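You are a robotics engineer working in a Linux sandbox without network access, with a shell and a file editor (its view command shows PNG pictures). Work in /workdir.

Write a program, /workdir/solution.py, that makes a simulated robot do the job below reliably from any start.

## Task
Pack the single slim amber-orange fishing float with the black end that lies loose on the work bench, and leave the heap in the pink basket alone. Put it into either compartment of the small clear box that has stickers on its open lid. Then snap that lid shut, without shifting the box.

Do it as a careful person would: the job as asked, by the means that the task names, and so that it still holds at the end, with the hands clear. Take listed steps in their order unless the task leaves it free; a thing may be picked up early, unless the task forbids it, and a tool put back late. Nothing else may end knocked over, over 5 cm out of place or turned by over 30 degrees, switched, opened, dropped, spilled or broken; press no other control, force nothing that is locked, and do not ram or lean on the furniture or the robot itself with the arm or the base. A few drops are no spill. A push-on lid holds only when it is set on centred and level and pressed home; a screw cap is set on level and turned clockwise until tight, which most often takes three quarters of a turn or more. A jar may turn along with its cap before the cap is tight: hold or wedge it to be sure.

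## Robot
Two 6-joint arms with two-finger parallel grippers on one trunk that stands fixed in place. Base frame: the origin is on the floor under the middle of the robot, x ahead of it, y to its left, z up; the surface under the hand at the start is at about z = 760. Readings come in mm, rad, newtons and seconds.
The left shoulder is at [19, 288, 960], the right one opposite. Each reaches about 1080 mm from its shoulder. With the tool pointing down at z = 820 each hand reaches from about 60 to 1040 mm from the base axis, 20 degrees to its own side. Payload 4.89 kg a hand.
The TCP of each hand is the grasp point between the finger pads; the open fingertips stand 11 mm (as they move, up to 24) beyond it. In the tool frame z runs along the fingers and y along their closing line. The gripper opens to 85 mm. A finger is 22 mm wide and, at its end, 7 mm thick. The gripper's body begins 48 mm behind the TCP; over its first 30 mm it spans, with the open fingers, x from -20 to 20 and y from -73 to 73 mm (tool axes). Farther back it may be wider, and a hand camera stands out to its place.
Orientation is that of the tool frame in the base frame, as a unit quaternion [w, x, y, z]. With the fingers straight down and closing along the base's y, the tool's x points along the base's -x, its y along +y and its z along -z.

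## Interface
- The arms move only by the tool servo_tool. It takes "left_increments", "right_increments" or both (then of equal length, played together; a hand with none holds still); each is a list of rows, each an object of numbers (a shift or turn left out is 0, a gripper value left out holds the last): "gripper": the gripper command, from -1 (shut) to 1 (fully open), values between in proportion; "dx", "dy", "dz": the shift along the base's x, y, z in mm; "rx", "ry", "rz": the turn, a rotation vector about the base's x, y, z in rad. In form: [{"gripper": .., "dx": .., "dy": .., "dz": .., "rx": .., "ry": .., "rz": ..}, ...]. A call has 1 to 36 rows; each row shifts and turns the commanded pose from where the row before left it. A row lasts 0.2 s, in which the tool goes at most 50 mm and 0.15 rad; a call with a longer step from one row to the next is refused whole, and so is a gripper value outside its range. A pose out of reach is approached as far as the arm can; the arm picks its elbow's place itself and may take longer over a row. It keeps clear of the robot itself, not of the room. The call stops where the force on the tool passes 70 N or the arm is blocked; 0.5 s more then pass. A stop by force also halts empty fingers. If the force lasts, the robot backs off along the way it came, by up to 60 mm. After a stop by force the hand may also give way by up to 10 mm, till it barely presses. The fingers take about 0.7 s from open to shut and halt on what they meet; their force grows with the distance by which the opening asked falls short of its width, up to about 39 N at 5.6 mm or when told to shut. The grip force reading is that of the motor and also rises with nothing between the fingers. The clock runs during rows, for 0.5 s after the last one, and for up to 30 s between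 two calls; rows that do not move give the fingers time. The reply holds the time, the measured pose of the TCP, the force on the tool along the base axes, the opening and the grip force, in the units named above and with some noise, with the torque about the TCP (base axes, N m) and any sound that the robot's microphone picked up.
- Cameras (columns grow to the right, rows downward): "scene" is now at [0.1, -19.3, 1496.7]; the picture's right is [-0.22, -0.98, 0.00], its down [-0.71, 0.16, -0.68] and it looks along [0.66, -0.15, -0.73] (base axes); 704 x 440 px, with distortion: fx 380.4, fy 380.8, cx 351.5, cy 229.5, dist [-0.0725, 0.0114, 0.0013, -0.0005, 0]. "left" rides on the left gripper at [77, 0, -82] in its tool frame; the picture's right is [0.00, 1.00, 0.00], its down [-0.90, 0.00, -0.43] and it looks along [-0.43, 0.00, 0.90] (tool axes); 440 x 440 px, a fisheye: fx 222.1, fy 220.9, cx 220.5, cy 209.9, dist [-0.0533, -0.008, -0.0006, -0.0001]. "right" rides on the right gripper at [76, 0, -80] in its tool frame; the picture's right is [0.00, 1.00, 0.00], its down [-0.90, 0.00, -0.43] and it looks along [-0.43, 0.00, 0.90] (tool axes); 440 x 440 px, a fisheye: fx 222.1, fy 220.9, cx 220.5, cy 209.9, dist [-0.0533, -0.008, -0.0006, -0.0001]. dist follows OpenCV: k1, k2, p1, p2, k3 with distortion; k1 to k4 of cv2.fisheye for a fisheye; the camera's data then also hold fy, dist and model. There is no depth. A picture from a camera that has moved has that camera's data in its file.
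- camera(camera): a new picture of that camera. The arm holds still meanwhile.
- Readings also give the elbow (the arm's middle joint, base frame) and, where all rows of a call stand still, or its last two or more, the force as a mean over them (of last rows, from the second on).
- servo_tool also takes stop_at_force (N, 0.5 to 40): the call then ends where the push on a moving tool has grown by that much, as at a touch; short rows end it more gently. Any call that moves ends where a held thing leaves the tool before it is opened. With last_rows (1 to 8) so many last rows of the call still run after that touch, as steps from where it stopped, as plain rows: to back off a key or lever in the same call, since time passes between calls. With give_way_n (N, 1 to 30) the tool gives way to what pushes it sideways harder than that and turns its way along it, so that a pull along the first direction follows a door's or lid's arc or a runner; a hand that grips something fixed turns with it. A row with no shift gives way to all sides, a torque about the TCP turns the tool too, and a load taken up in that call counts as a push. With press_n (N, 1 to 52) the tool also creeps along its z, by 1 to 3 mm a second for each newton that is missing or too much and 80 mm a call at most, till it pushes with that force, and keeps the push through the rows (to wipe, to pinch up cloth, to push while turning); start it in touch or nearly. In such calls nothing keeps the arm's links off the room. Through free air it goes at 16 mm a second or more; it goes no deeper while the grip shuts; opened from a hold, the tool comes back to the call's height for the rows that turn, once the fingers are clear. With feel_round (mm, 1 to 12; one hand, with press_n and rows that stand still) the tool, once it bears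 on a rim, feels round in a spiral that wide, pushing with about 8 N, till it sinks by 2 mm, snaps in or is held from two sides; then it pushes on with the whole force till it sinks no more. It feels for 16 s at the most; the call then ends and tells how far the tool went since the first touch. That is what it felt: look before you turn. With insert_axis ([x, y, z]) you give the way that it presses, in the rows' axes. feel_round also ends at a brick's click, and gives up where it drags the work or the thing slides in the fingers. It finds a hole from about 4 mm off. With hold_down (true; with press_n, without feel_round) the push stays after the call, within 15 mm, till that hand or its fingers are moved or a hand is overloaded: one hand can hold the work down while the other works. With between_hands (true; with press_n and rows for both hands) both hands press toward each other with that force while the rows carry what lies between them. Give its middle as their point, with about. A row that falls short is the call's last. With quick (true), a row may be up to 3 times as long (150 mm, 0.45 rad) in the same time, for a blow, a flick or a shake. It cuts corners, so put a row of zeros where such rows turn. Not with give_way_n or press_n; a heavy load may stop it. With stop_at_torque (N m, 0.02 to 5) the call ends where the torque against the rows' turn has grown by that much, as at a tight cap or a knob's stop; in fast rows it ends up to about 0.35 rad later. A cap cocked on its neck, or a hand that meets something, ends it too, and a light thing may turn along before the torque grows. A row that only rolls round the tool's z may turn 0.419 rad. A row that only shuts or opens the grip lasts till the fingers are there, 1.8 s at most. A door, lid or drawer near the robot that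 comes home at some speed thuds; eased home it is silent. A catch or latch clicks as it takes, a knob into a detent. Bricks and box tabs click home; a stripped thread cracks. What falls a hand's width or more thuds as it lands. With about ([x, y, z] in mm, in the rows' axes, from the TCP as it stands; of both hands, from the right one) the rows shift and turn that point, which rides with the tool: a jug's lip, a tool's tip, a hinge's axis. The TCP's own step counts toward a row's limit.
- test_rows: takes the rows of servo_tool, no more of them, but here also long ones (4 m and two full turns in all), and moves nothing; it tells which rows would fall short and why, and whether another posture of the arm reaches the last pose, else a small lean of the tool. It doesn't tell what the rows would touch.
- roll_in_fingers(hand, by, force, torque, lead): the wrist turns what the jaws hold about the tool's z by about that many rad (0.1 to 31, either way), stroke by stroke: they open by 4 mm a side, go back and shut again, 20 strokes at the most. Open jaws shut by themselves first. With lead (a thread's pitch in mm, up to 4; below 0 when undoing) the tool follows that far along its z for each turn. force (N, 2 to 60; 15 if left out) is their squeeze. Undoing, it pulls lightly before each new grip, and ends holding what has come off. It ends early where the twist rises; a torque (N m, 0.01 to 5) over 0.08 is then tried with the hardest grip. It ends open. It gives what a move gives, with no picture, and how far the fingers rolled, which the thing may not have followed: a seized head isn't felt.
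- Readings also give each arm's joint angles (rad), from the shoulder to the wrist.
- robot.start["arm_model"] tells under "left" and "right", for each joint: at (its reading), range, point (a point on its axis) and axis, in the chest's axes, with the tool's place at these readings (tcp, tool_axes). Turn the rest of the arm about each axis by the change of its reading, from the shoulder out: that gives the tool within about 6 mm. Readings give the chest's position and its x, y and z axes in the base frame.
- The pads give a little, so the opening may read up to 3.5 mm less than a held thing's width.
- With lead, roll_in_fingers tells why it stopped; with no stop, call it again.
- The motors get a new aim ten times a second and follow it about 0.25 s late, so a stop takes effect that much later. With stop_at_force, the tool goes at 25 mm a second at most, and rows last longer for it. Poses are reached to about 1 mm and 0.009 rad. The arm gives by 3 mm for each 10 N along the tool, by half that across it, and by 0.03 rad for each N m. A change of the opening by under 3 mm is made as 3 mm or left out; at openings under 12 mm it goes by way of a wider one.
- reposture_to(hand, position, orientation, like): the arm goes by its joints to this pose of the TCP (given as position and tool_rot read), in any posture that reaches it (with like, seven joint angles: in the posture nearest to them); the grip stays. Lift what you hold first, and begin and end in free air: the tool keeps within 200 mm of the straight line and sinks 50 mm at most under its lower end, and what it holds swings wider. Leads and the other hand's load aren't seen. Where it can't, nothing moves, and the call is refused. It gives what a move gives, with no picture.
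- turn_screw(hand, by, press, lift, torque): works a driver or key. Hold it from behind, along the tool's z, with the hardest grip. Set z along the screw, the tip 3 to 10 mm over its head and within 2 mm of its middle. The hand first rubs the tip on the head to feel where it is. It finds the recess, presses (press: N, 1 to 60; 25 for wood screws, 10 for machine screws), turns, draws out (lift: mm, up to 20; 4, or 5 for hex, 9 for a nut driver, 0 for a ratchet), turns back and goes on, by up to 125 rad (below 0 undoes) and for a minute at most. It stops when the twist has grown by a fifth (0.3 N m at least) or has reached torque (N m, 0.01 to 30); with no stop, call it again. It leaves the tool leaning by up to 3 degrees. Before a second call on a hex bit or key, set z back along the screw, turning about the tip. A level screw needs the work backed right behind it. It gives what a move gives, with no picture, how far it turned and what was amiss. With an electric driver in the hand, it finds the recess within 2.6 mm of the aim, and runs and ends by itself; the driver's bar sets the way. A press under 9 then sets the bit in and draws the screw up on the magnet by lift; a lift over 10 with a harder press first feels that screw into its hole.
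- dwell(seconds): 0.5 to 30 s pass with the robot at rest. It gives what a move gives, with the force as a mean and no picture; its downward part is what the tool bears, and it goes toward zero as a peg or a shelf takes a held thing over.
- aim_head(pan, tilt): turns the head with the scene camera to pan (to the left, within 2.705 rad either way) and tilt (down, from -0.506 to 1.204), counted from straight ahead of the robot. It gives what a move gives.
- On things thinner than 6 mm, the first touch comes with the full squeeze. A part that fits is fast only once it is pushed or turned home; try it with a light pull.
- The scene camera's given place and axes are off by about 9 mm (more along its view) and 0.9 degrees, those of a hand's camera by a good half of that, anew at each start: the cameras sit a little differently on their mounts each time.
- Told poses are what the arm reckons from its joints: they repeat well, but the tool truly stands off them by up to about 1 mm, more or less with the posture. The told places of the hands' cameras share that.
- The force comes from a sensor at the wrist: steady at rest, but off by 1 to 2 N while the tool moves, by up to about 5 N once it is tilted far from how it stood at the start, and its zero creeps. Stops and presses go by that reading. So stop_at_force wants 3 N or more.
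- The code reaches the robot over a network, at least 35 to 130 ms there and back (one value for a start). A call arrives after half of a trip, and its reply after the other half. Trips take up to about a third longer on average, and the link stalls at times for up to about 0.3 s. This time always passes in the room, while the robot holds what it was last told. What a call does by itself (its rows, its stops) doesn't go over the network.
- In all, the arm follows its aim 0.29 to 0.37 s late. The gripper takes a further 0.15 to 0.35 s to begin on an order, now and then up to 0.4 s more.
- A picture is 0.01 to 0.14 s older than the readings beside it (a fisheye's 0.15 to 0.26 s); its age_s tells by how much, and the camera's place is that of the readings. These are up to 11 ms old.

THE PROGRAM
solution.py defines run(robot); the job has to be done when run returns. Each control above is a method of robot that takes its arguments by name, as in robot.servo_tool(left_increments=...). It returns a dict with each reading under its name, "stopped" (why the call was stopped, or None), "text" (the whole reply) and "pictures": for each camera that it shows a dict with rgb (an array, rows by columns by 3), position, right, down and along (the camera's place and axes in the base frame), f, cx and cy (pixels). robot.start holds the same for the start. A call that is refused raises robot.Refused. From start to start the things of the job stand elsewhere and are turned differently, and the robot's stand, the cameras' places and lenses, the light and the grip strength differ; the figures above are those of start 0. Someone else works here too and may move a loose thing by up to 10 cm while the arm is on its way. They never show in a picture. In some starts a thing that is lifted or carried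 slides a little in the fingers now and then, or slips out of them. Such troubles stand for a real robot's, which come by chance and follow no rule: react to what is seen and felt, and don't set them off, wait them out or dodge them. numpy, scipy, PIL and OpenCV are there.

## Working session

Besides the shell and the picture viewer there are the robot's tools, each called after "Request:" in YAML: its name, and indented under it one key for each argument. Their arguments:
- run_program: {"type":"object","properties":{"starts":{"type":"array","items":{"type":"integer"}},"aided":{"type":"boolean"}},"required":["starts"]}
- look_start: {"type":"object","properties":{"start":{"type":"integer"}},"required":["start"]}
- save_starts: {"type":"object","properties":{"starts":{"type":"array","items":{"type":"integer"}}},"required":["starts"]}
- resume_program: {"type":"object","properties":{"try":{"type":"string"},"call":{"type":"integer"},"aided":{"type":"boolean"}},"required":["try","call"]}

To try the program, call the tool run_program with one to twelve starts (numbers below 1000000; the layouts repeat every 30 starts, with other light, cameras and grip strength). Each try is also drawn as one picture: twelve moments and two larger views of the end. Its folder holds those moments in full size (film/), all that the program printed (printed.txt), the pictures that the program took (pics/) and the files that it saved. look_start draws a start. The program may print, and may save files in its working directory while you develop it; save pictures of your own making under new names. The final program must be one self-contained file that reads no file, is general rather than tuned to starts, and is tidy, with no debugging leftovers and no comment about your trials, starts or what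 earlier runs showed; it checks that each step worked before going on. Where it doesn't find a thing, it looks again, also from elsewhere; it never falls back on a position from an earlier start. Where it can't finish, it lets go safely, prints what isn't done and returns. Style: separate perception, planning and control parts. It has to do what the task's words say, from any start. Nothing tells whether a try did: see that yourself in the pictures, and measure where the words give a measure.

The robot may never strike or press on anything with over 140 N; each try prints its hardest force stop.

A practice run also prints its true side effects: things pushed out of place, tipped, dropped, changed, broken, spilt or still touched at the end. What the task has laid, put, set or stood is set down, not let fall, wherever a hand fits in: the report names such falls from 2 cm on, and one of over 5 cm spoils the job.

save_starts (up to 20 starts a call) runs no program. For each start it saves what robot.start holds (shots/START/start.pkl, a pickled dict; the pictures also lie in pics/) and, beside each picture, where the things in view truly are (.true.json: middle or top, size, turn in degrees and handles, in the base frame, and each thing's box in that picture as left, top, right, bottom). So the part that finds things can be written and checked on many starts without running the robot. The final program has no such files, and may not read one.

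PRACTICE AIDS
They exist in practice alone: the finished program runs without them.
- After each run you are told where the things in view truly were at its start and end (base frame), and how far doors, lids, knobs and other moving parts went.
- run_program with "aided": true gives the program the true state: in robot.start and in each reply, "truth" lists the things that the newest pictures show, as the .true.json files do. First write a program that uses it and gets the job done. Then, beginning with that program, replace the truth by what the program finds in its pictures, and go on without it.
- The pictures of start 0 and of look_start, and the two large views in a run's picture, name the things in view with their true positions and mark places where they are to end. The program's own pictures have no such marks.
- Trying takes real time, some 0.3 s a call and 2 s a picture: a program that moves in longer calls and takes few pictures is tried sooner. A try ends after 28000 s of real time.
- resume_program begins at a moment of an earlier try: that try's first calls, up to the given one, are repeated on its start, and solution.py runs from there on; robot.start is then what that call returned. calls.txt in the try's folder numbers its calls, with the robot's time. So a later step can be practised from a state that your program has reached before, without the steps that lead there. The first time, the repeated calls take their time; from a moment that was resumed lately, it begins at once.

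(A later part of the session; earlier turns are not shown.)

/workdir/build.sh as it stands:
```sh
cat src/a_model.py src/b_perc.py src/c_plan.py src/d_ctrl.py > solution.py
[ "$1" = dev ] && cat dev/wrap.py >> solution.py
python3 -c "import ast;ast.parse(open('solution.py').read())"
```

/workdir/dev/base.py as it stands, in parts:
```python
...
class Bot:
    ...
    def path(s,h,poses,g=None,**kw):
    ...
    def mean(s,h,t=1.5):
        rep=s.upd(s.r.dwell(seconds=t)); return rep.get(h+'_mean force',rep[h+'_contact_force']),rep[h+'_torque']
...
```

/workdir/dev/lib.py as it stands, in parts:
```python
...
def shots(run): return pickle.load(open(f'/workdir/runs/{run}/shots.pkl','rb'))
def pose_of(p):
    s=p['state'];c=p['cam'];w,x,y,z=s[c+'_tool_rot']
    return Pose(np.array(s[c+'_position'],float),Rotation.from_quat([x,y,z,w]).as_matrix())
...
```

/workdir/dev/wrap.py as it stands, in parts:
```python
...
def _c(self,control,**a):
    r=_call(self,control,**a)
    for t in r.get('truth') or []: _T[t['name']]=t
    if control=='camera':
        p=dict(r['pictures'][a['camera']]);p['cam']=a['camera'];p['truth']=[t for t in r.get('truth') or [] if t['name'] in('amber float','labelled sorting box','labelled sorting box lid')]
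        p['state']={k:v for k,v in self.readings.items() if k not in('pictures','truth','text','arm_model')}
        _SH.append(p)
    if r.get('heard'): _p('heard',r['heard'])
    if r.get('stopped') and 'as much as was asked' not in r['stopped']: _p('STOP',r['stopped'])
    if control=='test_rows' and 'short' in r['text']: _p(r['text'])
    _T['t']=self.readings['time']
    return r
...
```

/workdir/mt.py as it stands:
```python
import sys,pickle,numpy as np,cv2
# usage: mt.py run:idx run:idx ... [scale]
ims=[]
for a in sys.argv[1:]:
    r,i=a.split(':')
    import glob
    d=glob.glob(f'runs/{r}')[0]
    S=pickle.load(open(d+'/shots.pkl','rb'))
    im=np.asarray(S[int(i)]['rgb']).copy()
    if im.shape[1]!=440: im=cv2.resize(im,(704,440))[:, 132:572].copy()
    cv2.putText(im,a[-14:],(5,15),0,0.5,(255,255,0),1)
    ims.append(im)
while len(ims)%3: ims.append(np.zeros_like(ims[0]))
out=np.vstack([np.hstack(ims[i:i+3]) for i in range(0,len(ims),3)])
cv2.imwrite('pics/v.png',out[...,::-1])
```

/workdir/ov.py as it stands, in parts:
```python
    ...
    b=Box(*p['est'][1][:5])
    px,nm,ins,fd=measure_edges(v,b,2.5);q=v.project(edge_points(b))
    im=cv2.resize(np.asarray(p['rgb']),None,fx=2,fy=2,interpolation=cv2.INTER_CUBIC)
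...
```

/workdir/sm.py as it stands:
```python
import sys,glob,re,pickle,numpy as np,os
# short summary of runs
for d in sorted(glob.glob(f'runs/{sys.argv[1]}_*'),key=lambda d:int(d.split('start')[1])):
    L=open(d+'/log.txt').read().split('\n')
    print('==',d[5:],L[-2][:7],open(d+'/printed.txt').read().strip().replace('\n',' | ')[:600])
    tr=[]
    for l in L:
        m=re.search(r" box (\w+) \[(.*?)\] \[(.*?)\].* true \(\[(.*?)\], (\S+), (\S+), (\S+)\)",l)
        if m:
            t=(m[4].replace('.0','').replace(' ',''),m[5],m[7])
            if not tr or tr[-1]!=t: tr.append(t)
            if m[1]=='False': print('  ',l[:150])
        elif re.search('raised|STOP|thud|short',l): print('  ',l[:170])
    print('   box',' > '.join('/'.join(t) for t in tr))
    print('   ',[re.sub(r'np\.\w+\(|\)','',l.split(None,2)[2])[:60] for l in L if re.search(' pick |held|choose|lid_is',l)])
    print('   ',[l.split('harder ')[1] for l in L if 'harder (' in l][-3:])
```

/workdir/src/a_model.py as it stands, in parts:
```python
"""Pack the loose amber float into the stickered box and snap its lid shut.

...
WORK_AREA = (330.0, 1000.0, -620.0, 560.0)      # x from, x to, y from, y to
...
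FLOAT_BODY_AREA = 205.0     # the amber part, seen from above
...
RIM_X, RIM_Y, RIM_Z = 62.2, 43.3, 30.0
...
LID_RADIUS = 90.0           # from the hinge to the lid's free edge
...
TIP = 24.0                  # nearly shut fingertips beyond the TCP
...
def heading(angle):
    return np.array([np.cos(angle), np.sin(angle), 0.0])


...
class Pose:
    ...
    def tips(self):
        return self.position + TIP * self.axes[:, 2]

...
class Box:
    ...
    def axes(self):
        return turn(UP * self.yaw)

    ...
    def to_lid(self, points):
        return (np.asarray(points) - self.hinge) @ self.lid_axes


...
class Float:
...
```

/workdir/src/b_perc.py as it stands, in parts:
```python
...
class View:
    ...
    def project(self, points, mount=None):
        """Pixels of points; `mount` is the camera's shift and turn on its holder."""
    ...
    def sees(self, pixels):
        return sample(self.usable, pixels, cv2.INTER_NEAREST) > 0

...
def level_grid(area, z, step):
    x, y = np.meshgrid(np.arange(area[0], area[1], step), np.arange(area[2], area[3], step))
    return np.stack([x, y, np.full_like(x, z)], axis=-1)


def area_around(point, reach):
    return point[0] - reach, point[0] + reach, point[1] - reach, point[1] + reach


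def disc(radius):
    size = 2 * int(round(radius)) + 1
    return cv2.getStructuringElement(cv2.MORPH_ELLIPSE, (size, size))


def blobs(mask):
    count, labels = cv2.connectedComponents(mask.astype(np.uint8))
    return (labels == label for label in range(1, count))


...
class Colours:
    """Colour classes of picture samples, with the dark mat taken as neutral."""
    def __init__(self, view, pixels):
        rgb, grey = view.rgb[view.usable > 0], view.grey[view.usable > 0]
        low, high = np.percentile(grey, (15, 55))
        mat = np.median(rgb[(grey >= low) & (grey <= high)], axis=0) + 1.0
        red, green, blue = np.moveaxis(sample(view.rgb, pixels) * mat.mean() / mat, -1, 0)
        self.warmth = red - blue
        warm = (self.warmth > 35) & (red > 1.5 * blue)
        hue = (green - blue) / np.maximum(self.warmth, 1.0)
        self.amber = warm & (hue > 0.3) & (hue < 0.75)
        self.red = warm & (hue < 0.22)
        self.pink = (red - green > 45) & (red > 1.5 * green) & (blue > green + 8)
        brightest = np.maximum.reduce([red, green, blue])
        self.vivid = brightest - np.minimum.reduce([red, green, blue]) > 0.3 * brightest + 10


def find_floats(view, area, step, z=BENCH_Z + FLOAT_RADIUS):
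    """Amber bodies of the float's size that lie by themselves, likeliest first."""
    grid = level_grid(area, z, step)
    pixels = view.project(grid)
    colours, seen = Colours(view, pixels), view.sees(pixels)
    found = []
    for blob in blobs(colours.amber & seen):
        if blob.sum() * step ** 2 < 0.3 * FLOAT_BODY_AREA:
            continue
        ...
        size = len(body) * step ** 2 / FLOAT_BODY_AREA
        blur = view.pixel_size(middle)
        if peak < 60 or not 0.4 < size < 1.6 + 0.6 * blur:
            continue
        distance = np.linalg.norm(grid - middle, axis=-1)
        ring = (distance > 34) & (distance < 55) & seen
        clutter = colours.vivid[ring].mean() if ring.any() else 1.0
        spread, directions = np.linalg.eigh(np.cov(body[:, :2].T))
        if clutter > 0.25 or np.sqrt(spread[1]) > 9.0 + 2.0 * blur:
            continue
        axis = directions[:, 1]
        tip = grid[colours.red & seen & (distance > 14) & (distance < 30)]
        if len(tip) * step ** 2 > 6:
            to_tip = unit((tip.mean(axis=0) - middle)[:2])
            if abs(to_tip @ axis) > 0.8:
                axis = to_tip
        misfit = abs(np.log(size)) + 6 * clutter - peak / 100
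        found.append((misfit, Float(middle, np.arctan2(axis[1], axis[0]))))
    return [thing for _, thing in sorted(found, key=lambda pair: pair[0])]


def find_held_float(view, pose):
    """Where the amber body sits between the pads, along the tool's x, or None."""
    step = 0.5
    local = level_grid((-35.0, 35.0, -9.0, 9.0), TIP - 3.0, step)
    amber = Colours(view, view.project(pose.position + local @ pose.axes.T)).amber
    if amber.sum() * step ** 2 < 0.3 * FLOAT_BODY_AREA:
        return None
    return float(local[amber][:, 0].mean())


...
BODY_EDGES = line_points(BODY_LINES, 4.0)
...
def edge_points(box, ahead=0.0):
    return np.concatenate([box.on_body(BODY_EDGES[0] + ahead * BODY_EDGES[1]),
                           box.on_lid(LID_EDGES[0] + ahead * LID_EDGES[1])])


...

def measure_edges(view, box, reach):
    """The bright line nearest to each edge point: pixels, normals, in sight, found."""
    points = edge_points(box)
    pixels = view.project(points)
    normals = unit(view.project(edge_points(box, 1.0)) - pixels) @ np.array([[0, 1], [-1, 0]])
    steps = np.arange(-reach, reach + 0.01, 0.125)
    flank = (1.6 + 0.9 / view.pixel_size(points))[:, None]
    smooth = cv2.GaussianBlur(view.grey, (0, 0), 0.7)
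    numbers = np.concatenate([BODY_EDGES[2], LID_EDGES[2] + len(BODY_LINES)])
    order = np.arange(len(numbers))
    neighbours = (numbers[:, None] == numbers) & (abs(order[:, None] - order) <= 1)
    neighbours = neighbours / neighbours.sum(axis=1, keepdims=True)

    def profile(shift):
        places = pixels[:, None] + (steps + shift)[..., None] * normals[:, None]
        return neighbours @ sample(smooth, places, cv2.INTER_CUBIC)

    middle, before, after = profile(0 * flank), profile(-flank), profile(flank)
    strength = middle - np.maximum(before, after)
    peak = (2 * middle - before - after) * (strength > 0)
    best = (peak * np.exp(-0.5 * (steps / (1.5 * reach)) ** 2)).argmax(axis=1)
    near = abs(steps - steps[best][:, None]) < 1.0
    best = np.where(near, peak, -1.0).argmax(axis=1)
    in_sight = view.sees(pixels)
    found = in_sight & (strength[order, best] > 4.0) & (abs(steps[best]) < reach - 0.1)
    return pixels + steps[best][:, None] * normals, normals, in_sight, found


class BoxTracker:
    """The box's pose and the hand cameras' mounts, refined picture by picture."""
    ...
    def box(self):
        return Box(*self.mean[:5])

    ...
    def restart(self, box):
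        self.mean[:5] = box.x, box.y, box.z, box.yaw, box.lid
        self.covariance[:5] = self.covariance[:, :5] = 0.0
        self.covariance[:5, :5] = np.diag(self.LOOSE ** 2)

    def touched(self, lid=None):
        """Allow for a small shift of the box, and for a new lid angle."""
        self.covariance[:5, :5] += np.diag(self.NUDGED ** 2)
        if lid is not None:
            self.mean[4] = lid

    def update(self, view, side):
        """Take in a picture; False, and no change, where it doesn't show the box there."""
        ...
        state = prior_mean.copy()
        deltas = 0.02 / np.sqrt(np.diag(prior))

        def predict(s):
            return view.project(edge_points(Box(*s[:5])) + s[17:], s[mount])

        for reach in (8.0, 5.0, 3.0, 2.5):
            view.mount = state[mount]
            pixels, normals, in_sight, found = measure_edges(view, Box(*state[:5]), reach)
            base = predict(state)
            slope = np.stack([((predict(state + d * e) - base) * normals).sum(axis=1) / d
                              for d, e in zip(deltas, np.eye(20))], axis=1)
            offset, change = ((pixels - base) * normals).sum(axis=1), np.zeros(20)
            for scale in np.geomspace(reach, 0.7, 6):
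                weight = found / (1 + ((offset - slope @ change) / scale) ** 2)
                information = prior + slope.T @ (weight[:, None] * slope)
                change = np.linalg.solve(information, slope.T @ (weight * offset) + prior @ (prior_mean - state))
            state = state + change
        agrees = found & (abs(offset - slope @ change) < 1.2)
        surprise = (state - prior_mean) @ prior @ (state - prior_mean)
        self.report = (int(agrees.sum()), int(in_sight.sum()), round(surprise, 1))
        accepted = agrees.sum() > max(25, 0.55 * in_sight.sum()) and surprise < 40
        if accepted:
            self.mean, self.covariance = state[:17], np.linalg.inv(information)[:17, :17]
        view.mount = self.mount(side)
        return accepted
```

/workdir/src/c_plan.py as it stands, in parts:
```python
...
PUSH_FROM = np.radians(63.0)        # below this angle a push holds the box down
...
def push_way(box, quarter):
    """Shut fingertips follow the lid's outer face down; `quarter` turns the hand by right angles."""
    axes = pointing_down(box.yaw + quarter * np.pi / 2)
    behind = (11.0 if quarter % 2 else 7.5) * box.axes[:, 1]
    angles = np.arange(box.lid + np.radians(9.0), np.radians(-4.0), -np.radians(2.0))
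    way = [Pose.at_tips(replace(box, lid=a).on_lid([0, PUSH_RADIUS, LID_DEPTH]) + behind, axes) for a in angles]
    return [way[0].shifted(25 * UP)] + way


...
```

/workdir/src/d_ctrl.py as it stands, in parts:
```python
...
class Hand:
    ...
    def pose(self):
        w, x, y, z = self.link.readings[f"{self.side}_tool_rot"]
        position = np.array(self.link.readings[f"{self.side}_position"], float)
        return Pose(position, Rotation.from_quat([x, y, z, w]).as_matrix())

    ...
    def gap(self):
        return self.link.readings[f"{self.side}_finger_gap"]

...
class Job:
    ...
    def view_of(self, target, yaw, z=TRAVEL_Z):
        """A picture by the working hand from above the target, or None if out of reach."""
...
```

View /workdir/pics/v.png

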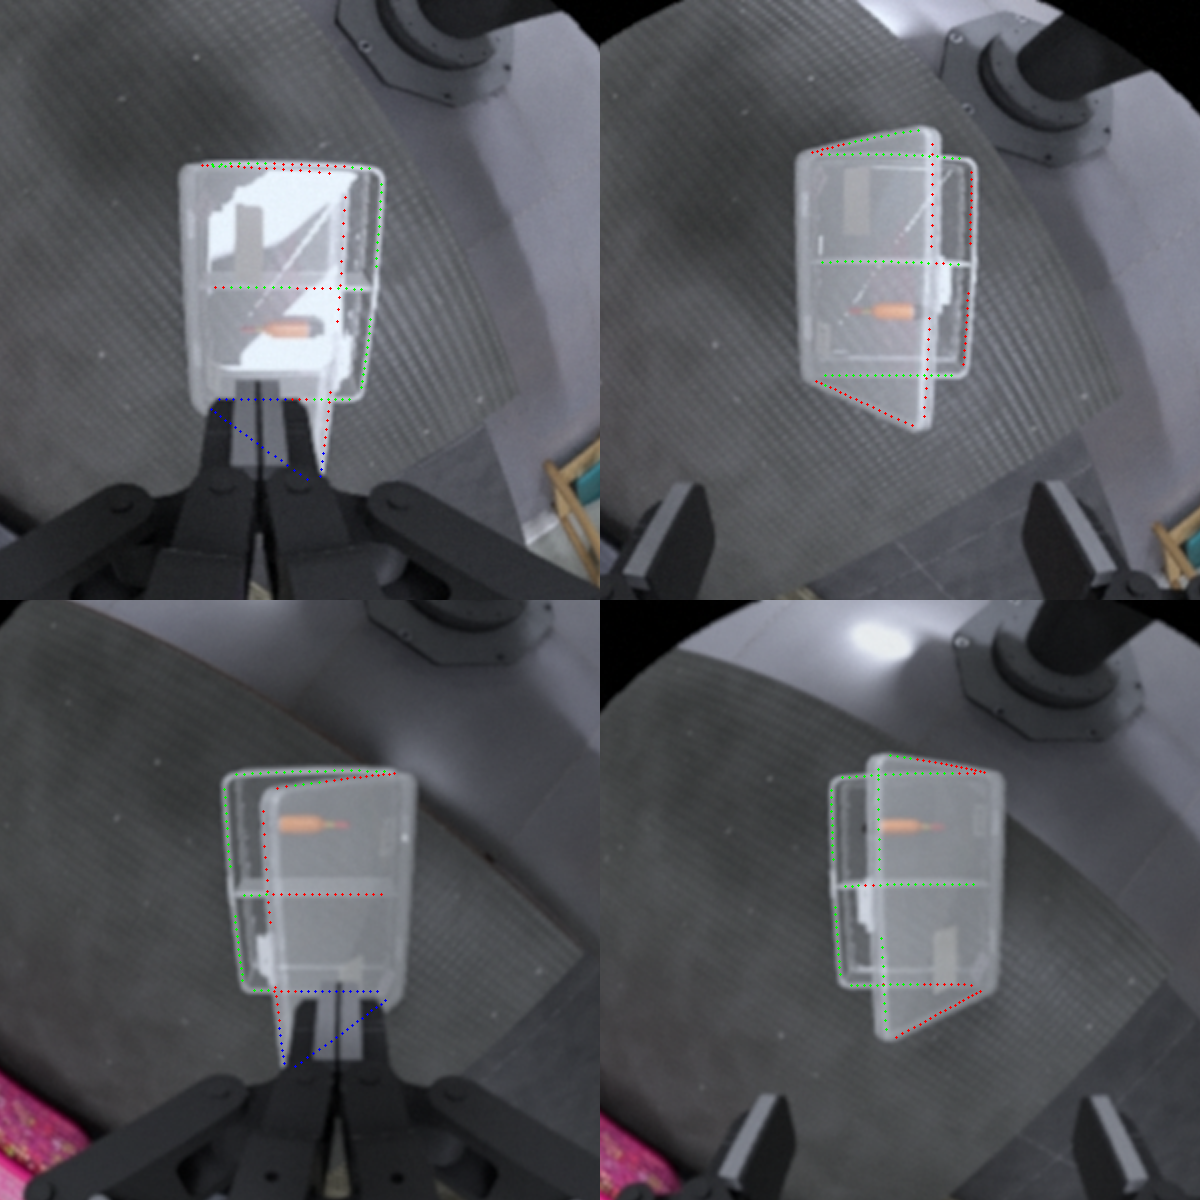

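```bash
cd /workdir && cat > hv.py <<'E'
import sys
from dev.lib import *
ims=[]
for a in sys.argv[1:]:
    r,i=a.split(':');p=shots(r)[int(i)];v=view_of(p);pose=pose_of(p)
    S=shots(r);e=[q for q in S if 'est' in q][-1]['est'][1];v.mount=e[5:11] if p['cam']=='left' else e[11:17]
    im=cv2.resize(np.asarray(p['rgb']),None,fx=3,fy=3,interpolation=cv2.INTER_CUBIC)
    for x in range(-30,31,10):
        q=v.project(pose.position+np.array([[x,9,TIP-3.]])@pose.axes.T)[0]
        cv2.circle(im,tuple((q*3+1).round().astype(int).tolist()),2,(0,255,0) if x else (0,255,255),-1)
    c=(v.project(pose.tips[None])[0]*3).astype(int);t=im[c[1]-200:c[1]+130,c[0]-110:c[0]+110].copy()
    f=tru(p,'amber float')
    loc=np.round((np.array(f['centre'])-pose.position)@pose.axes,0) if f else None
    h=find_held_float(v,pose)
    cv2.putText(t,f"{a[9:]} {h and round(h,1)}",(3,14),0,0.45,(255,255,0),1);cv2.putText(t,str(loc),(3,30),0,0.45,(255,255,0),1);ims.append(t)
while len(ims)%6: ims.append(ims[0]*0)
cv2.imwrite('pics/v.png',np.vstack([np.hstack(ims[i:i+6]) for i in range(0,len(ims),6)])[...,::-1])
E
python3 hv.py 009_start1:6 009_start1:7 009_start2:6 009_start2:7 009_start11:6 009_start11:7 009_start4:16 009_start4:17 008_start17:11 008_start17:12 008_start9:11 008_start9:12
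```

```text
(no output)
```

View /workdir/pics/v.png

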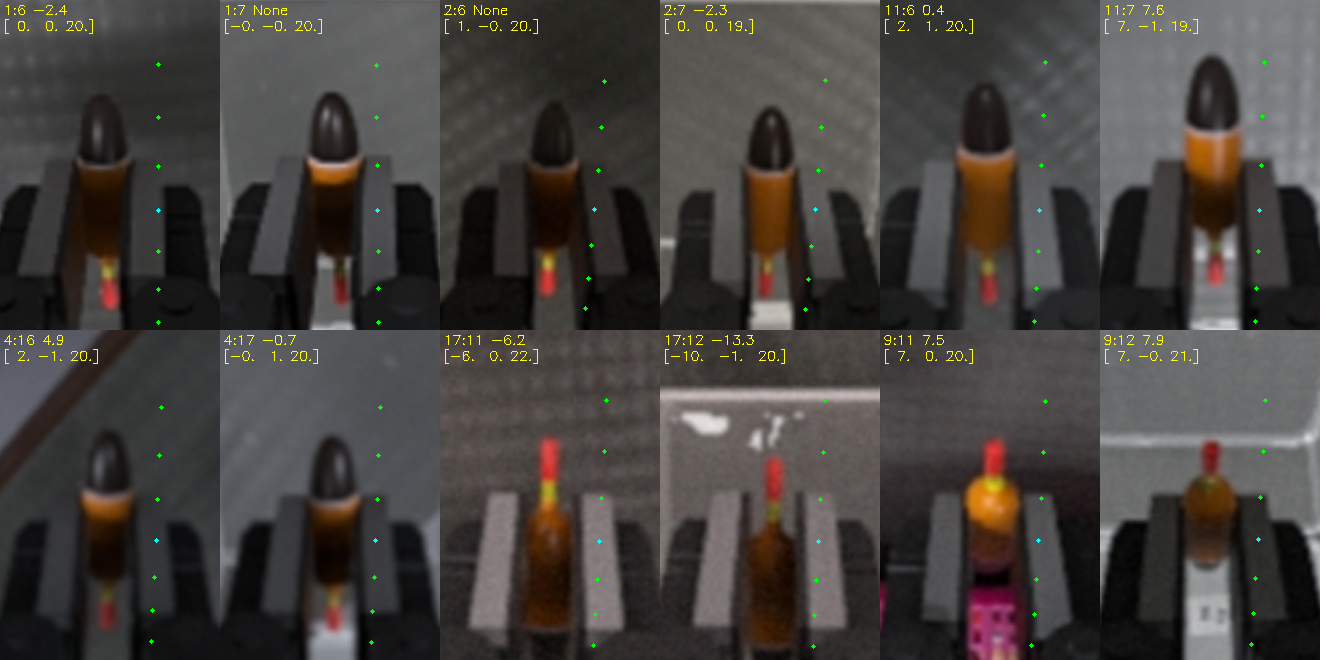

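```bash
cd /workdir && head -32 runs/009_start4/log.txt | cut -c1-160; python3 mt.py 009_start4:0 009_start4:4 009_start4:5 009_start4:6 009_start4:7 009_start4:8
```

```text
   7.9 #0 floats [] true ([503.0, -45.0, 765.0], -51.0)
   7.9 #0 use left
  12.4 #1 box True [132.0, 137.0, 3.0] [558.4, 67.5, 759.6, 35.9, 119.7] st 0.91 true ([556.0, 67.0, 775.0], 36.0, 0, 120.1)
  16.8 #2 box True [121.0, 137.0, 0.5] [556.2, 67.0, 759.6, 35.9, 119.7] st 0.9 true ([556.0, 67.0, 775.0], 36.0, 0, 120.1)
  25.9 #3 box True [137.0, 137.0, 0.9] [556.4, 67.1, 759.6, 36.0, 119.9] st 0.92 true ([556.0, 67.0, 775.0], 36.0, 0, 120.1)
  33.7 #4 floats [] true ([503.0, -45.0, 765.0], -51.0)
  35.2 #5 floats [] true ([503.0, -45.0, 765.0], -51.0)
  36.8 #6 floats [] true ([503.0, -45.0, 765.0], -51.0)
  40.7 #7 floats [] true ([503.0, -45.0, 765.0], -51.0)
  44.5 #8 floats [] true ([503.0, -45.0, 765.0], -51.0)
  50.7 #9 floats [] true ([503.0, -45.0, 765.0], -51.0)
  50.7 #9 use left
  54.6 #10 floats [] true ([503.0, -45.0, 765.0], -51.0)
  57.0 #11 floats [] true ([503.0, -45.0, 765.0], -51.0)
  60.8 #12 floats [] true ([503.0, -45.0, 765.0], -51.0)
  60.8 #12 use left
  64.7 #13 floats [([503.1, -45.0], -51)] true ([503.0, -45.0, 765.0], -51.0)
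  66.7 #14 floats [([503.2, -44.6], -51)] true ([503.0, -45.0, 765.0], -51.0)
  66.7 #14 use left
  73.5 #15 floats [([503.4, -45.9], -51)] true ([503.0, -45.0, 765.0], -51.0)
  79.2 #15 touch_down [503.7 -46.1 760.6]
  82.5 #15 pick (0, 30.0, 0.1, 9.2)
  82.5 #16 held 5.381987577639752
  90.2 #17 held -0.5
  90.2 #17 box True [73.0, 73.0, 0.7] [556.3, 67.2, 759.6, 35.9, 119.8] st 0.0 true ([556.0, 67.0, 775.0], 36.0, 0, 120.1)
  97.7 #17 touch_down [533.1  47.3 764.3]
 101.3 #17 deliver 
 105.4 #18 floats [([533.0, 46.7], 125)] true ([533.0, 47.0, 768.0], 125.0)
 107.4 #19 floats [([531.3, 46.3], 124)] true ([533.0, 47.0, 768.0], 125.0)
 107.4 #19 with_height [533.3  46.3 769.3]
 107.4 #19 use left
 116.8 #20 box True [135.0, 137.0, 0.0] [556.4, 66.9, 759.6, 35.9, 120.2] st 0.92 true ([556.0, 67.0, 775.0], 36.0, 0, 120.1)
```

View /workdir/pics/v.png

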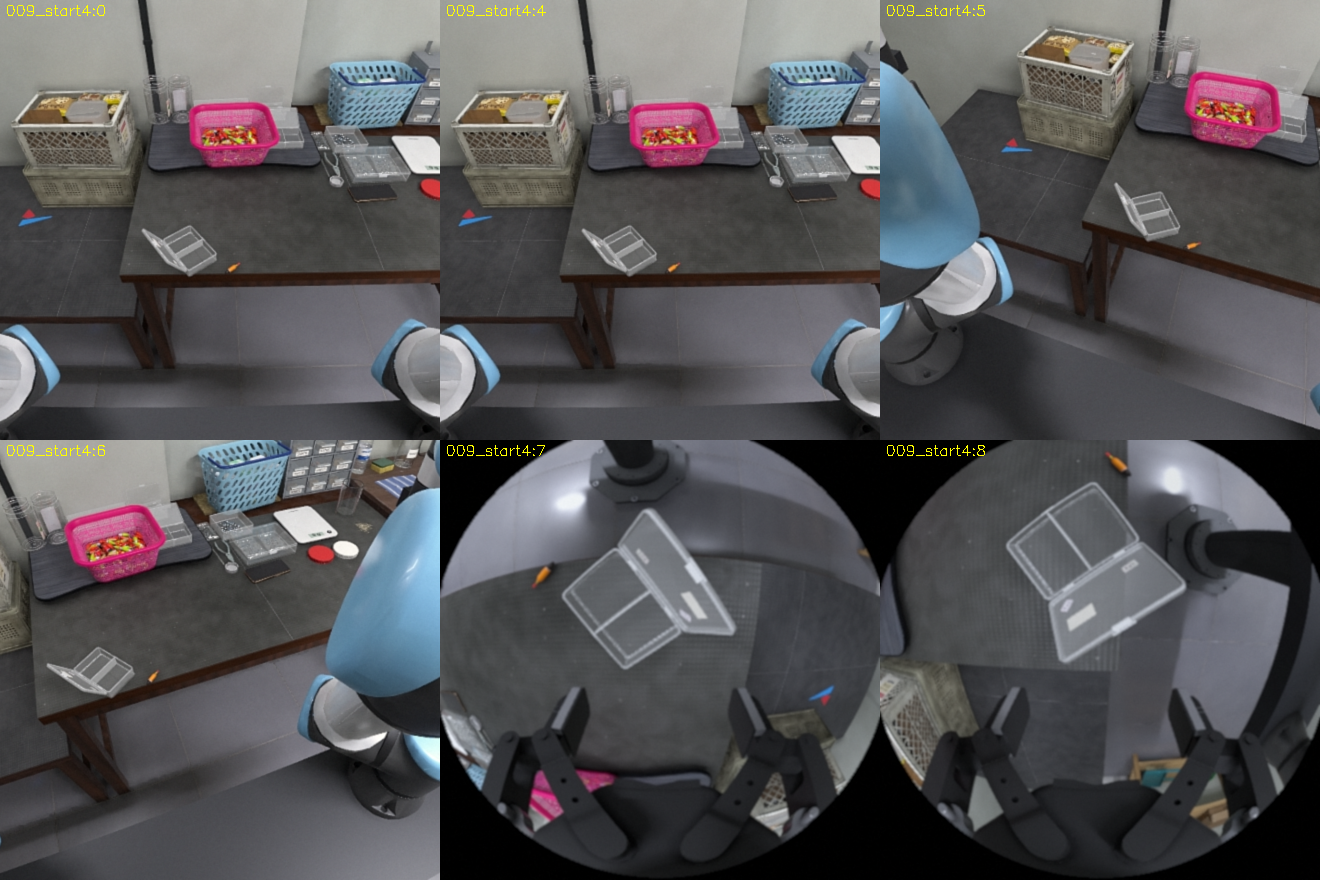

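```bash
cd /workdir && cat > t9.py <<'E'
from dev.lib import *
import sys
for i in (0,5,6):
    p=shots('009_start4')[i];view=view_of(p);step=2.
    grid = level_grid(area_around([503,-45],100), 764.6, step)
    pixels = view.project(grid);c=Colours(view,pixels);seen=view.sees(pixels)
    for blob in blobs(c.amber&seen):
        if blob.sum()*4<60: continue
        peak=np.percentile(c.warmth[blob],90);body=grid[blob&(c.warmth>.5*peak)];m=body.mean(0);d=np.linalg.norm(grid-m,axis=-1);ring=(d>34)&(d<55)
        print(i,m.round(),blob.sum()*4,peak,len(body)*4/205,c.vivid[ring].mean(),np.percentile(c.warmth[ring],[50,80,90,99]))
E
python3 t9.py; cat t3.py | head -30
```

```text
0 [510. -34. 765.] 556 162.44415 1.4829268292682927 0.29254955570745045 [ 6.63443756 27.56405258 30.55770721 33.17784119]
5 [508. -33. 765.] 520 159.25009 1.3853658536585365 0.27093260721579304 [ 3.7890625  26.80761719 30.         32.0078125 ]
6 [512. -34. 765.] 556 156.9078 1.502439024390244 0.2756497948016416 [ 3.6875     26.7        29.36210938 31.88223633]
import pickle,time,sys
exec(open('src/a_model.py').read()+open('src/b_perc.py').read())
from t2 import truth
for s in range(20):
    d=pickle.load(open(f'shots/{s}/start.pkl','rb'));T=truth(s)
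    v=View(d['pictures']['scene']);t=time.time()
    F=find_floats(v,WORK_AREA,2.0); B=search_boxes(v,WORK_AREA,2.5,3); K=find_basket(v)
    f=T['amber float'];b=T['labelled sorting box']
    print(s,[(np.round(x.middle[:2]-f['centre'][:2]).tolist(),round(np.degrees(wrap(2*(x.yaw-np.radians(f['yaw']))))/2)) for x in F],'|',[(round(x.x-b['centre'][0]),round(x.y-b['centre'][1]),round(np.degrees(wrap(x.yaw-np.radians(b['yaw'])))),round(x.score,2)) for x in B],'|',None if K is None else (K.min(0),K.max(0)),round(time.time()-t,1))
```

```bash
cd /workdir && python3 - <<'E'
def sub(p,a,b):
    s=open(p).read(); assert s.count(a)==1,(p,a,s.count(a)); open(p,'w').write(s.replace(a,b))
B='src/b_perc.py'
sub(B,'''        self.warmth = red - blue
        warm = (self.warmth > 35) & (red > 1.5 * blue)
        hue = (green - blue) / np.maximum(self.warmth, 1.0)
        self.amber = warm & (hue > 0.3) & (hue < 0.75)
        self.red = warm & (hue < 0.22)
''','''        self.warmth = red - blue
        hue = (green - blue) / np.maximum(self.warmth, 1.0)
        self.shaded_amber = (self.warmth > 9) & (red > 1.5 * blue) & (hue > 0.25) & (hue < 0.75)
        self.amber = self.shaded_amber & (self.warmth > 35) & (hue > 0.3)
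        self.red = (self.warmth > 35) & (red > 1.5 * blue) & (hue < 0.22)
''')
sub(B,"> 0.3 * brightest + 10","> np.maximum(0.3 * brightest + 10, 48)")
sub(B,'''    local = level_grid((-35.0, 35.0, -9.0, 9.0), TIP - 3.0, step)
    amber = Colours(view, view.project(pose.position + local @ pose.axes.T)).amber
    if amber.sum() * step ** 2 < 0.3 * FLOAT_BODY_AREA:
        return None
    return float(local[amber][:, 0].mean())
''','''    local = level_grid((-35.0, 35.0, -4.5, 4.5), TIP - 4.0, step)
    amber = Colours(view, view.project(pose.position + local @ pose.axes.T)).shaded_amber
    amber = cv2.morphologyEx(amber.astype(np.uint8), cv2.MORPH_CLOSE, disc(2))
    bodies = [local[blob][:, 0] for blob in blobs(amber)]
    bodies = [x for x in bodies if 0.3 < len(x) * step ** 2 / FLOAT_BODY_AREA < 1.5 and abs(x).min() < 11]
    return float(max(bodies, key=len).mean()) if bodies else None
''')
E
cat > t10.py <<'E'
from dev.lib import *
import dev.lib as L,re
runs=[os.path.basename(os.path.dirname(f)) for f in sorted(glob.glob('runs/0*/shots.pkl')) if int(f[5:8])>=7]
held=[];miss=[];fp=[];n=0
s2=L.src[L.src.index('def find_floats'):L.src.index('def find_held_float')].replace('clutter > 0.25','clutter > 0.9').replace('found.append((misfit, Float(middle, np.arctan2(axis[1], axis[0]))))','found.append((misfit,(middle,clutter,size,peak,misfit)))')
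exec(s2)
T=[];F=[]
for r in runs:
    S=shots(r);e=[q for q in S if 'est' in q][-1]['est'][1]
    for i,p in enumerate(S):
        v=view_of(p);f=tru(p,'amber float')
        if p['cam']!='scene':
            v.mount=e[5:11] if p['cam']=='left' else e[11:17]
            if 7<p['state'][p['cam']+'_finger_gap']<11 and f:
                pose=pose_of(p);h=find_held_float(v,pose);held.append((h and round(h,1),round(float((np.array(f['centre'])-pose.position)@pose.axes[:,0]),1)));continue
        R=find_floats(v,WORK_AREA if p['cam']=='scene' else area_around(v.position,260),2. if p['cam']=='scene' else 1.)
        for m,c,sz,pk,mf in R:
            ok=f and np.linalg.norm(m[:2]-f['centre'][:2])<(40 if p['cam']=='scene' else 15)
            (T if ok else F).append((r[4:],i,m[:2].round().tolist(),round(float(c),2),round(sz,2),int(pk),round(float(mf),2)))
print(held)
print(len(T),'true; most cluttered',sorted(T,key=lambda t:-t[3])[:6]);print('sizes',np.percentile([t[4] for t in T],[0,5,50,95,100]),'peak',np.percentile([t[5] for t in T],[0,5,50,95,100]))
print(len(F),'false; least cluttered');[print(t) for t in sorted(F,key=lambda t:t[3])[:16]]
E
python3 t10.py
```

```text
[(-0.8, 3.1), (0.4, 3.0), (-7.3, -6.3), (-12.5, -10.1), (-0.5, 1.6), (0.3, 2.5), (-1.2, 1.1), (-1.4, 0.8), (0.3, 1.4), (-0.4, 1.9), (-2.3, 1.0), (-1.5, 1.1), (8.0, 7.1), (5.8, 6.9), (-1.3, 0.0), (-0.4, -0.2), (1.2, -0.2), (1.7, 0.2), (1.1, 2.2), (5.8, 7.1), (-1.8, 0.3), (0.2, 0.8), (0.3, 1.2), (-1.2, 1.3), (-1.3, 0.5), (-1.9, 0.3), (-0.4, 2.0), (-2.3, -0.2), (-0.4, 1.3), (-2.8, -0.5)]
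177 true; most cluttered [('start0', 0, [497.0, 32.0], 0.0, 1.31, 151, -1.24), ('start0', 1, [511.0, 34.0], 0.0, 1.23, 145, -1.25), ('start0', 2, [510.0, 33.0], 0.0, 1.26, 141, -1.18), ('start0', 3, [510.0, 33.0], 0.0, 1.21, 152, -1.33), ('start0', 4, [511.0, 33.0], 0.0, 0.97, 184, -1.81), ('start0', 5, [512.0, 35.0], 0.0, 1.08, 171, -1.64)]
sizes [0.41  0.798 1.08  1.46  2.15 ] peak [ 74. 122. 165. 201. 223.]
32 false; least cluttered
('start3', 4, [1015.0, -180.0], 0.67, 0.63, 133, 3.15)
('start0', 11, [965.0, -123.0], 0.75, 1.94, 102, 4.13)
('start7', 9, [908.0, -35.0], 0.75, 1.7, 112, 3.92)
('start0', 12, [947.0, -78.0], 0.76, 0.5, 88, 4.39)
('start0', 10, [953.0, -116.0], 0.77, 0.66, 70, 4.33)
('start0', 11, [969.0, -82.0], 0.77, 0.58, 65, 4.54)
('start0', 12, [958.0, 60.0], 0.77, 0.63, 97, 4.13)
('start3', 4, [1050.0, -130.0], 0.77, 0.78, 107, 3.82)
('start3', 4, [1038.0, -64.0], 0.77, 0.56, 129, 3.9)
('start9', 5, [918.0, 24.0], 0.78, 0.84, 143, 3.45)
('start0', 3, [952.0, -115.0], 0.79, 0.7, 77, 4.31)
('start0', 12, [930.0, 76.0], 0.8, 1.24, 83, 4.18)
('start0', 14, [983.0, -67.0], 0.8, 0.77, 104, 4.02)
('start0', 11, [938.0, -78.0], 0.81, 0.66, 89, 4.4)
('start0', 12, [944.0, 76.0], 0.81, 0.41, 131, 4.44)
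('start3', 4, [934.0, -129.0], 0.81, 0.49, 108, 4.51)
```

```bash
cd /workdir && python3 - <<'E'
def sub(p,a,b):
    s=open(p).read(); assert s.count(a)==1,(p,a,s.count(a)); open(p,'w').write(s.replace(a,b))
B='src/b_perc.py';C='src/c_plan.py'
sub(B,"clutter > 0.25","clutter > 0.35")
sub(B,'''def measure_edges(view, box, reach):
    """The bright line nearest to each edge point: pixels, normals, in sight, found."""
''','''def edge_visibility(view, box):
    """Which edge points can show as a bright line at all, and which must."""
    camera, points = box.to_lid(view.position), box.to_lid(edge_points(box))
    on_lid = np.arange(len(points)) >= len(BODY_EDGES[0])
    share = points[:, 2] / (points[:, 2] - camera[2] + 1e-9)
    x, y, _ = (points + share[:, None] * (camera - points)).T
    veiled = (share > 0) & (share < 1) & (abs(x) < RIM_X + 4) & (y > -4) & (y < LID_RADIUS + 4)
    from_outside = camera[2] > 0.2 * np.linalg.norm(camera)     # the lid's rim shows as a band
    possible = view.sees(view.project(edge_points(box))) & ~(on_lid & from_outside)
    return possible, possible & (on_lid | ~veiled)


def measure_edges(view, box, reach):
    """The bright line nearest to each edge point: pixels, normals, and whether found."""
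''')
sub(B,'''    in_sight = view.sees(pixels)
    found = in_sight & (strength[order, best] > 4.0) & (abs(steps[best]) < reach - 0.1)
    return pixels + steps[best][:, None] * normals, normals, in_sight, found
''','''    found = (strength[order, best] > 4.0) & (abs(steps[best]) < reach - 0.1)
    return pixels + steps[best][:, None] * normals, normals, found
''')
sub(B,'''            pixels, normals, in_sight, found = measure_edges(view, Box(*state[:5]), reach)
''','''            possible, plain = edge_visibility(view, Box(*state[:5]))
            pixels, normals, found = measure_edges(view, Box(*state[:5]), reach)
            found &= possible
''')
sub(B,'''        self.report = (int(agrees.sum()), int(in_sight.sum()), round(surprise, 1))
        accepted = agrees.sum() > max(25, 0.55 * in_sight.sum()) and surprise < 40
''','''        self.report = (int(agrees.sum()), int(possible.sum()), int(plain.sum()), round(surprise, 1))
        accepted = agrees.sum() > max(22, 0.35 * possible.sum(), 0.55 * plain.sum()) and surprise < 40
''')
sub(C,"angles = np.arange(box.lid + np.radians(9.0), np.radians(-4.0), -np.radians(2.0))","angles = np.arange(PUSH_FROM + np.radians(8.0), np.radians(-4.0), -np.radians(2.0))")
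sub('ov.py',"px,nm,ins,fd=measure_edges(v,b,2.5)","px,nm,fd=measure_edges(v,b,2.5);ins=edge_visibility(v,b)[0]")
E
cat > t11.py <<'E'
# replay tracker offline on all runs; also test false acceptance with displaced box
from dev.lib import *
import copy,sys
runs=[os.path.basename(os.path.dirname(f)) for f in sorted(glob.glob('runs/0*/shots.pkl')) if int(f[5:8])>=7]
rng=np.random.default_rng(0);fa=[];N=0
for r in runs:
    S=shots(r);T=None;out=[];turned=False
    for i,p in enumerate(S):
        if 'est' not in p: continue
        v=view_of(p);tb,tl=tru(p,'labelled sorting box'),tru(p,'labelled sorting box lid')
        if T is None: T=BoxTracker();T.restart(Box(*p['est'][1][:5]))
        if p['est'][1][4]<1.5 and not turned: T.touched();T.touched(lid=np.radians(50));turned=True
        for k in range(3):
            U=copy.deepcopy(T)
            if i<4: break
            d=rng.uniform(12,100);U.mean[:2]+=d*heading(rng.uniform(0,7))[:2];U.mean[3]+=rng.normal()*0.1
            N+=1
            if U.update(v,p['cam']): fa.append((r,i,round(d),U.report,round(np.linalg.norm(U.mean[:2]-T.mean[:2]),1)))
        ok=T.update(v,p['cam'])
        if turned or not ok or T.report[0]<0.75*T.report[2]:
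            b=T.box;e=(b.origin-[*tb['centre'][:2],760])@b.axes if tb else None
            out.append(f"{i}:{'ok' if ok else 'NO'}{T.report[:3]}{e.round(1).tolist() if tb else ''}")
    print(r[4:],' '.join(out[:4]).replace(', ',','))
print(N,len(fa));[print(f) for f in fa[:20]]
E
python3 t11.py
python3 - <<'E'
import glob,re
for f in sorted(glob.glob('/workdir/runs/0*/log.txt')):
    t=[]
    for l in open(f):
        if 'touch_down' in l: break
        m=re.search(r'floats.*true \((.*)\)',l)
        if m and (not t or t[-1]!=m[1]): t.append(m[1])
    if len(t)>1: print(f,t)
E
```

```text
start0 13:ok(131,131,131)[-1.2,1.1,-0.9] 14:ok(66,67,34)[-1.0,0.5,-0.7]
start17 18:ok(104,137,137)[-1.1,-0.2,-0.7] 19:ok(64,68,34)[-1.1,-0.6,-0.5]
start3 13:ok(107,137,137)[-0.1,-1.2,-0.5] 14:ok(61,69,34)[-0.1,-1.6,-0.2]
start6 11:ok(97,137,137)[-0.3,-0.9,0.9] 13:ok(108,137,137)[-0.8,0.0,1.0] 14:ok(58,68,36)[-0.6,-0.0,1.1]
start7 11:ok(100,137,137)[-0.9,0.2,-0.4] 13:ok(95,137,137)[-1.7,0.6,-0.7] 14:ok(65,69,36)[-1.9,0.2,-0.5]
start8 20:ok(78,137,137)[0.3,2.1,-0.2] 21:ok(37,66,36)[0.3,2.5,-0.3]
start9 21:ok(95,137,137)[-0.4,0.2,0.5] 22:ok(62,68,33)[-0.2,0.2,0.5]
start1 13:ok(108,137,137)[-1.5,0.1,-0.8] 14:ok(46,69,37)[-1.5,-0.3,-0.5]
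start10 15:ok(113,137,137)[0.3,1.2,-0.5] 16:ok(50,69,34)[0.5,1.2,-0.4] 17:ok(77,79,31)[0.4,1.1,-0.4] 18:ok(47,69,35)[0.5,1.1,-0.4]
start11 13:ok(101,137,137)[-1.6,-0.4,0.2] 14:ok(65,68,35)[-1.5,-0.4,0.2]
start12 13:ok(113,137,137)[-1.0,-1.0,-0.8] 14:ok(66,68,34)[-0.7,-0.8,-1.0]
start13 13:ok(109,137,137)[-0.2,0.4,-0.4] 14:ok(66,67,33)[-0.3,0.1,-0.2]
start2 11:ok(101,137,137)[1.3,0.4,-1.4] 12:ok(100,137,137)[1.3,0.4,-1.1] 13:ok(112,137,137)[0.4,0.9,-1.1] 14:ok(66,67,35)[0.4,0.1,-0.7]
start4 23:ok(91,137,137)[-0.8,-0.0,-0.3] 24:ok(48,67,34)[-0.9,-0.2,-0.2] 25:ok(65,79,31)[-0.9,-0.2,-0.2] 26:ok(54,79,40)[-0.9,-0.2,-0.2]
start5 15:ok(108,137,137)[0.5,1.3,-0.4] 16:ok(63,68,34)[0.3,0.8,-0.2]
366 7
('007_start0', 7, 13, (36, 60, 60, np.float64(8.4)), np.float64(13.4))
('007_start0', 14, 19, (39, 66, 36, np.float64(6.4)), np.float64(20.6))
('008_start3', 7, 13, (48, 78, 78, np.float64(0.2)), np.float64(13.4))
('008_start3', 13, 16, (85, 136, 130, np.float64(6.1)), np.float64(8.9))
('008_start8', 20, 16, (82, 137, 128, np.float64(11.3)), np.float64(5.3))
('009_start12', 14, 15, (30, 66, 37, np.float64(11.0)), np.float64(13.8))
('009_start2', 13, 13, (102, 137, 137, np.float64(3.7)), np.float64(12.8))
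```

```bash
cd /workdir && sed -i 's/^    print(.   box.,/    fl=[]\n    for l in L:\n        if "touch_down" in l: break\n        m=re.search(r"floats.*true \\((.*)\\)",l)\n        if m and (not fl or fl[-1]!=m[1]): fl.append(m[1])\n    if len(fl)>1: print("   FLOAT MOVED",fl)\n&/' sm.py && sed -i "s/\[:60\] for l in L if re.search(' pick |held|choose|lid_is',l)\])/[:48] for l in [re.sub(r'(\\\\.\\\\d\\\\d)\\\\d+',r'\\\\1',l) for l in L] if re.search(' pick |held|choose|lid_is',l)])/" sm.py && python3 sm.py 009 | tail -4 && sh build.sh dev
```

```text
== 009_start13  139.8  Done: the float is in the box and the lid is snapped shut.
   box 519,48,775/79.0/120.1 > 518,49,775/79.0/49.1
    ['pick (0, 30.0, 0.0, 9.2', 'held 4.01', 'held -0.19', 'choose_pinch Pinch(corner=1, facing=1, lean=0, u', 'lid_is_shut (np.True_, (1.27, True, True']
    ['(799.5, 11.4)', '(799.2, 12.9)', '(797.1, 10.7)']
```

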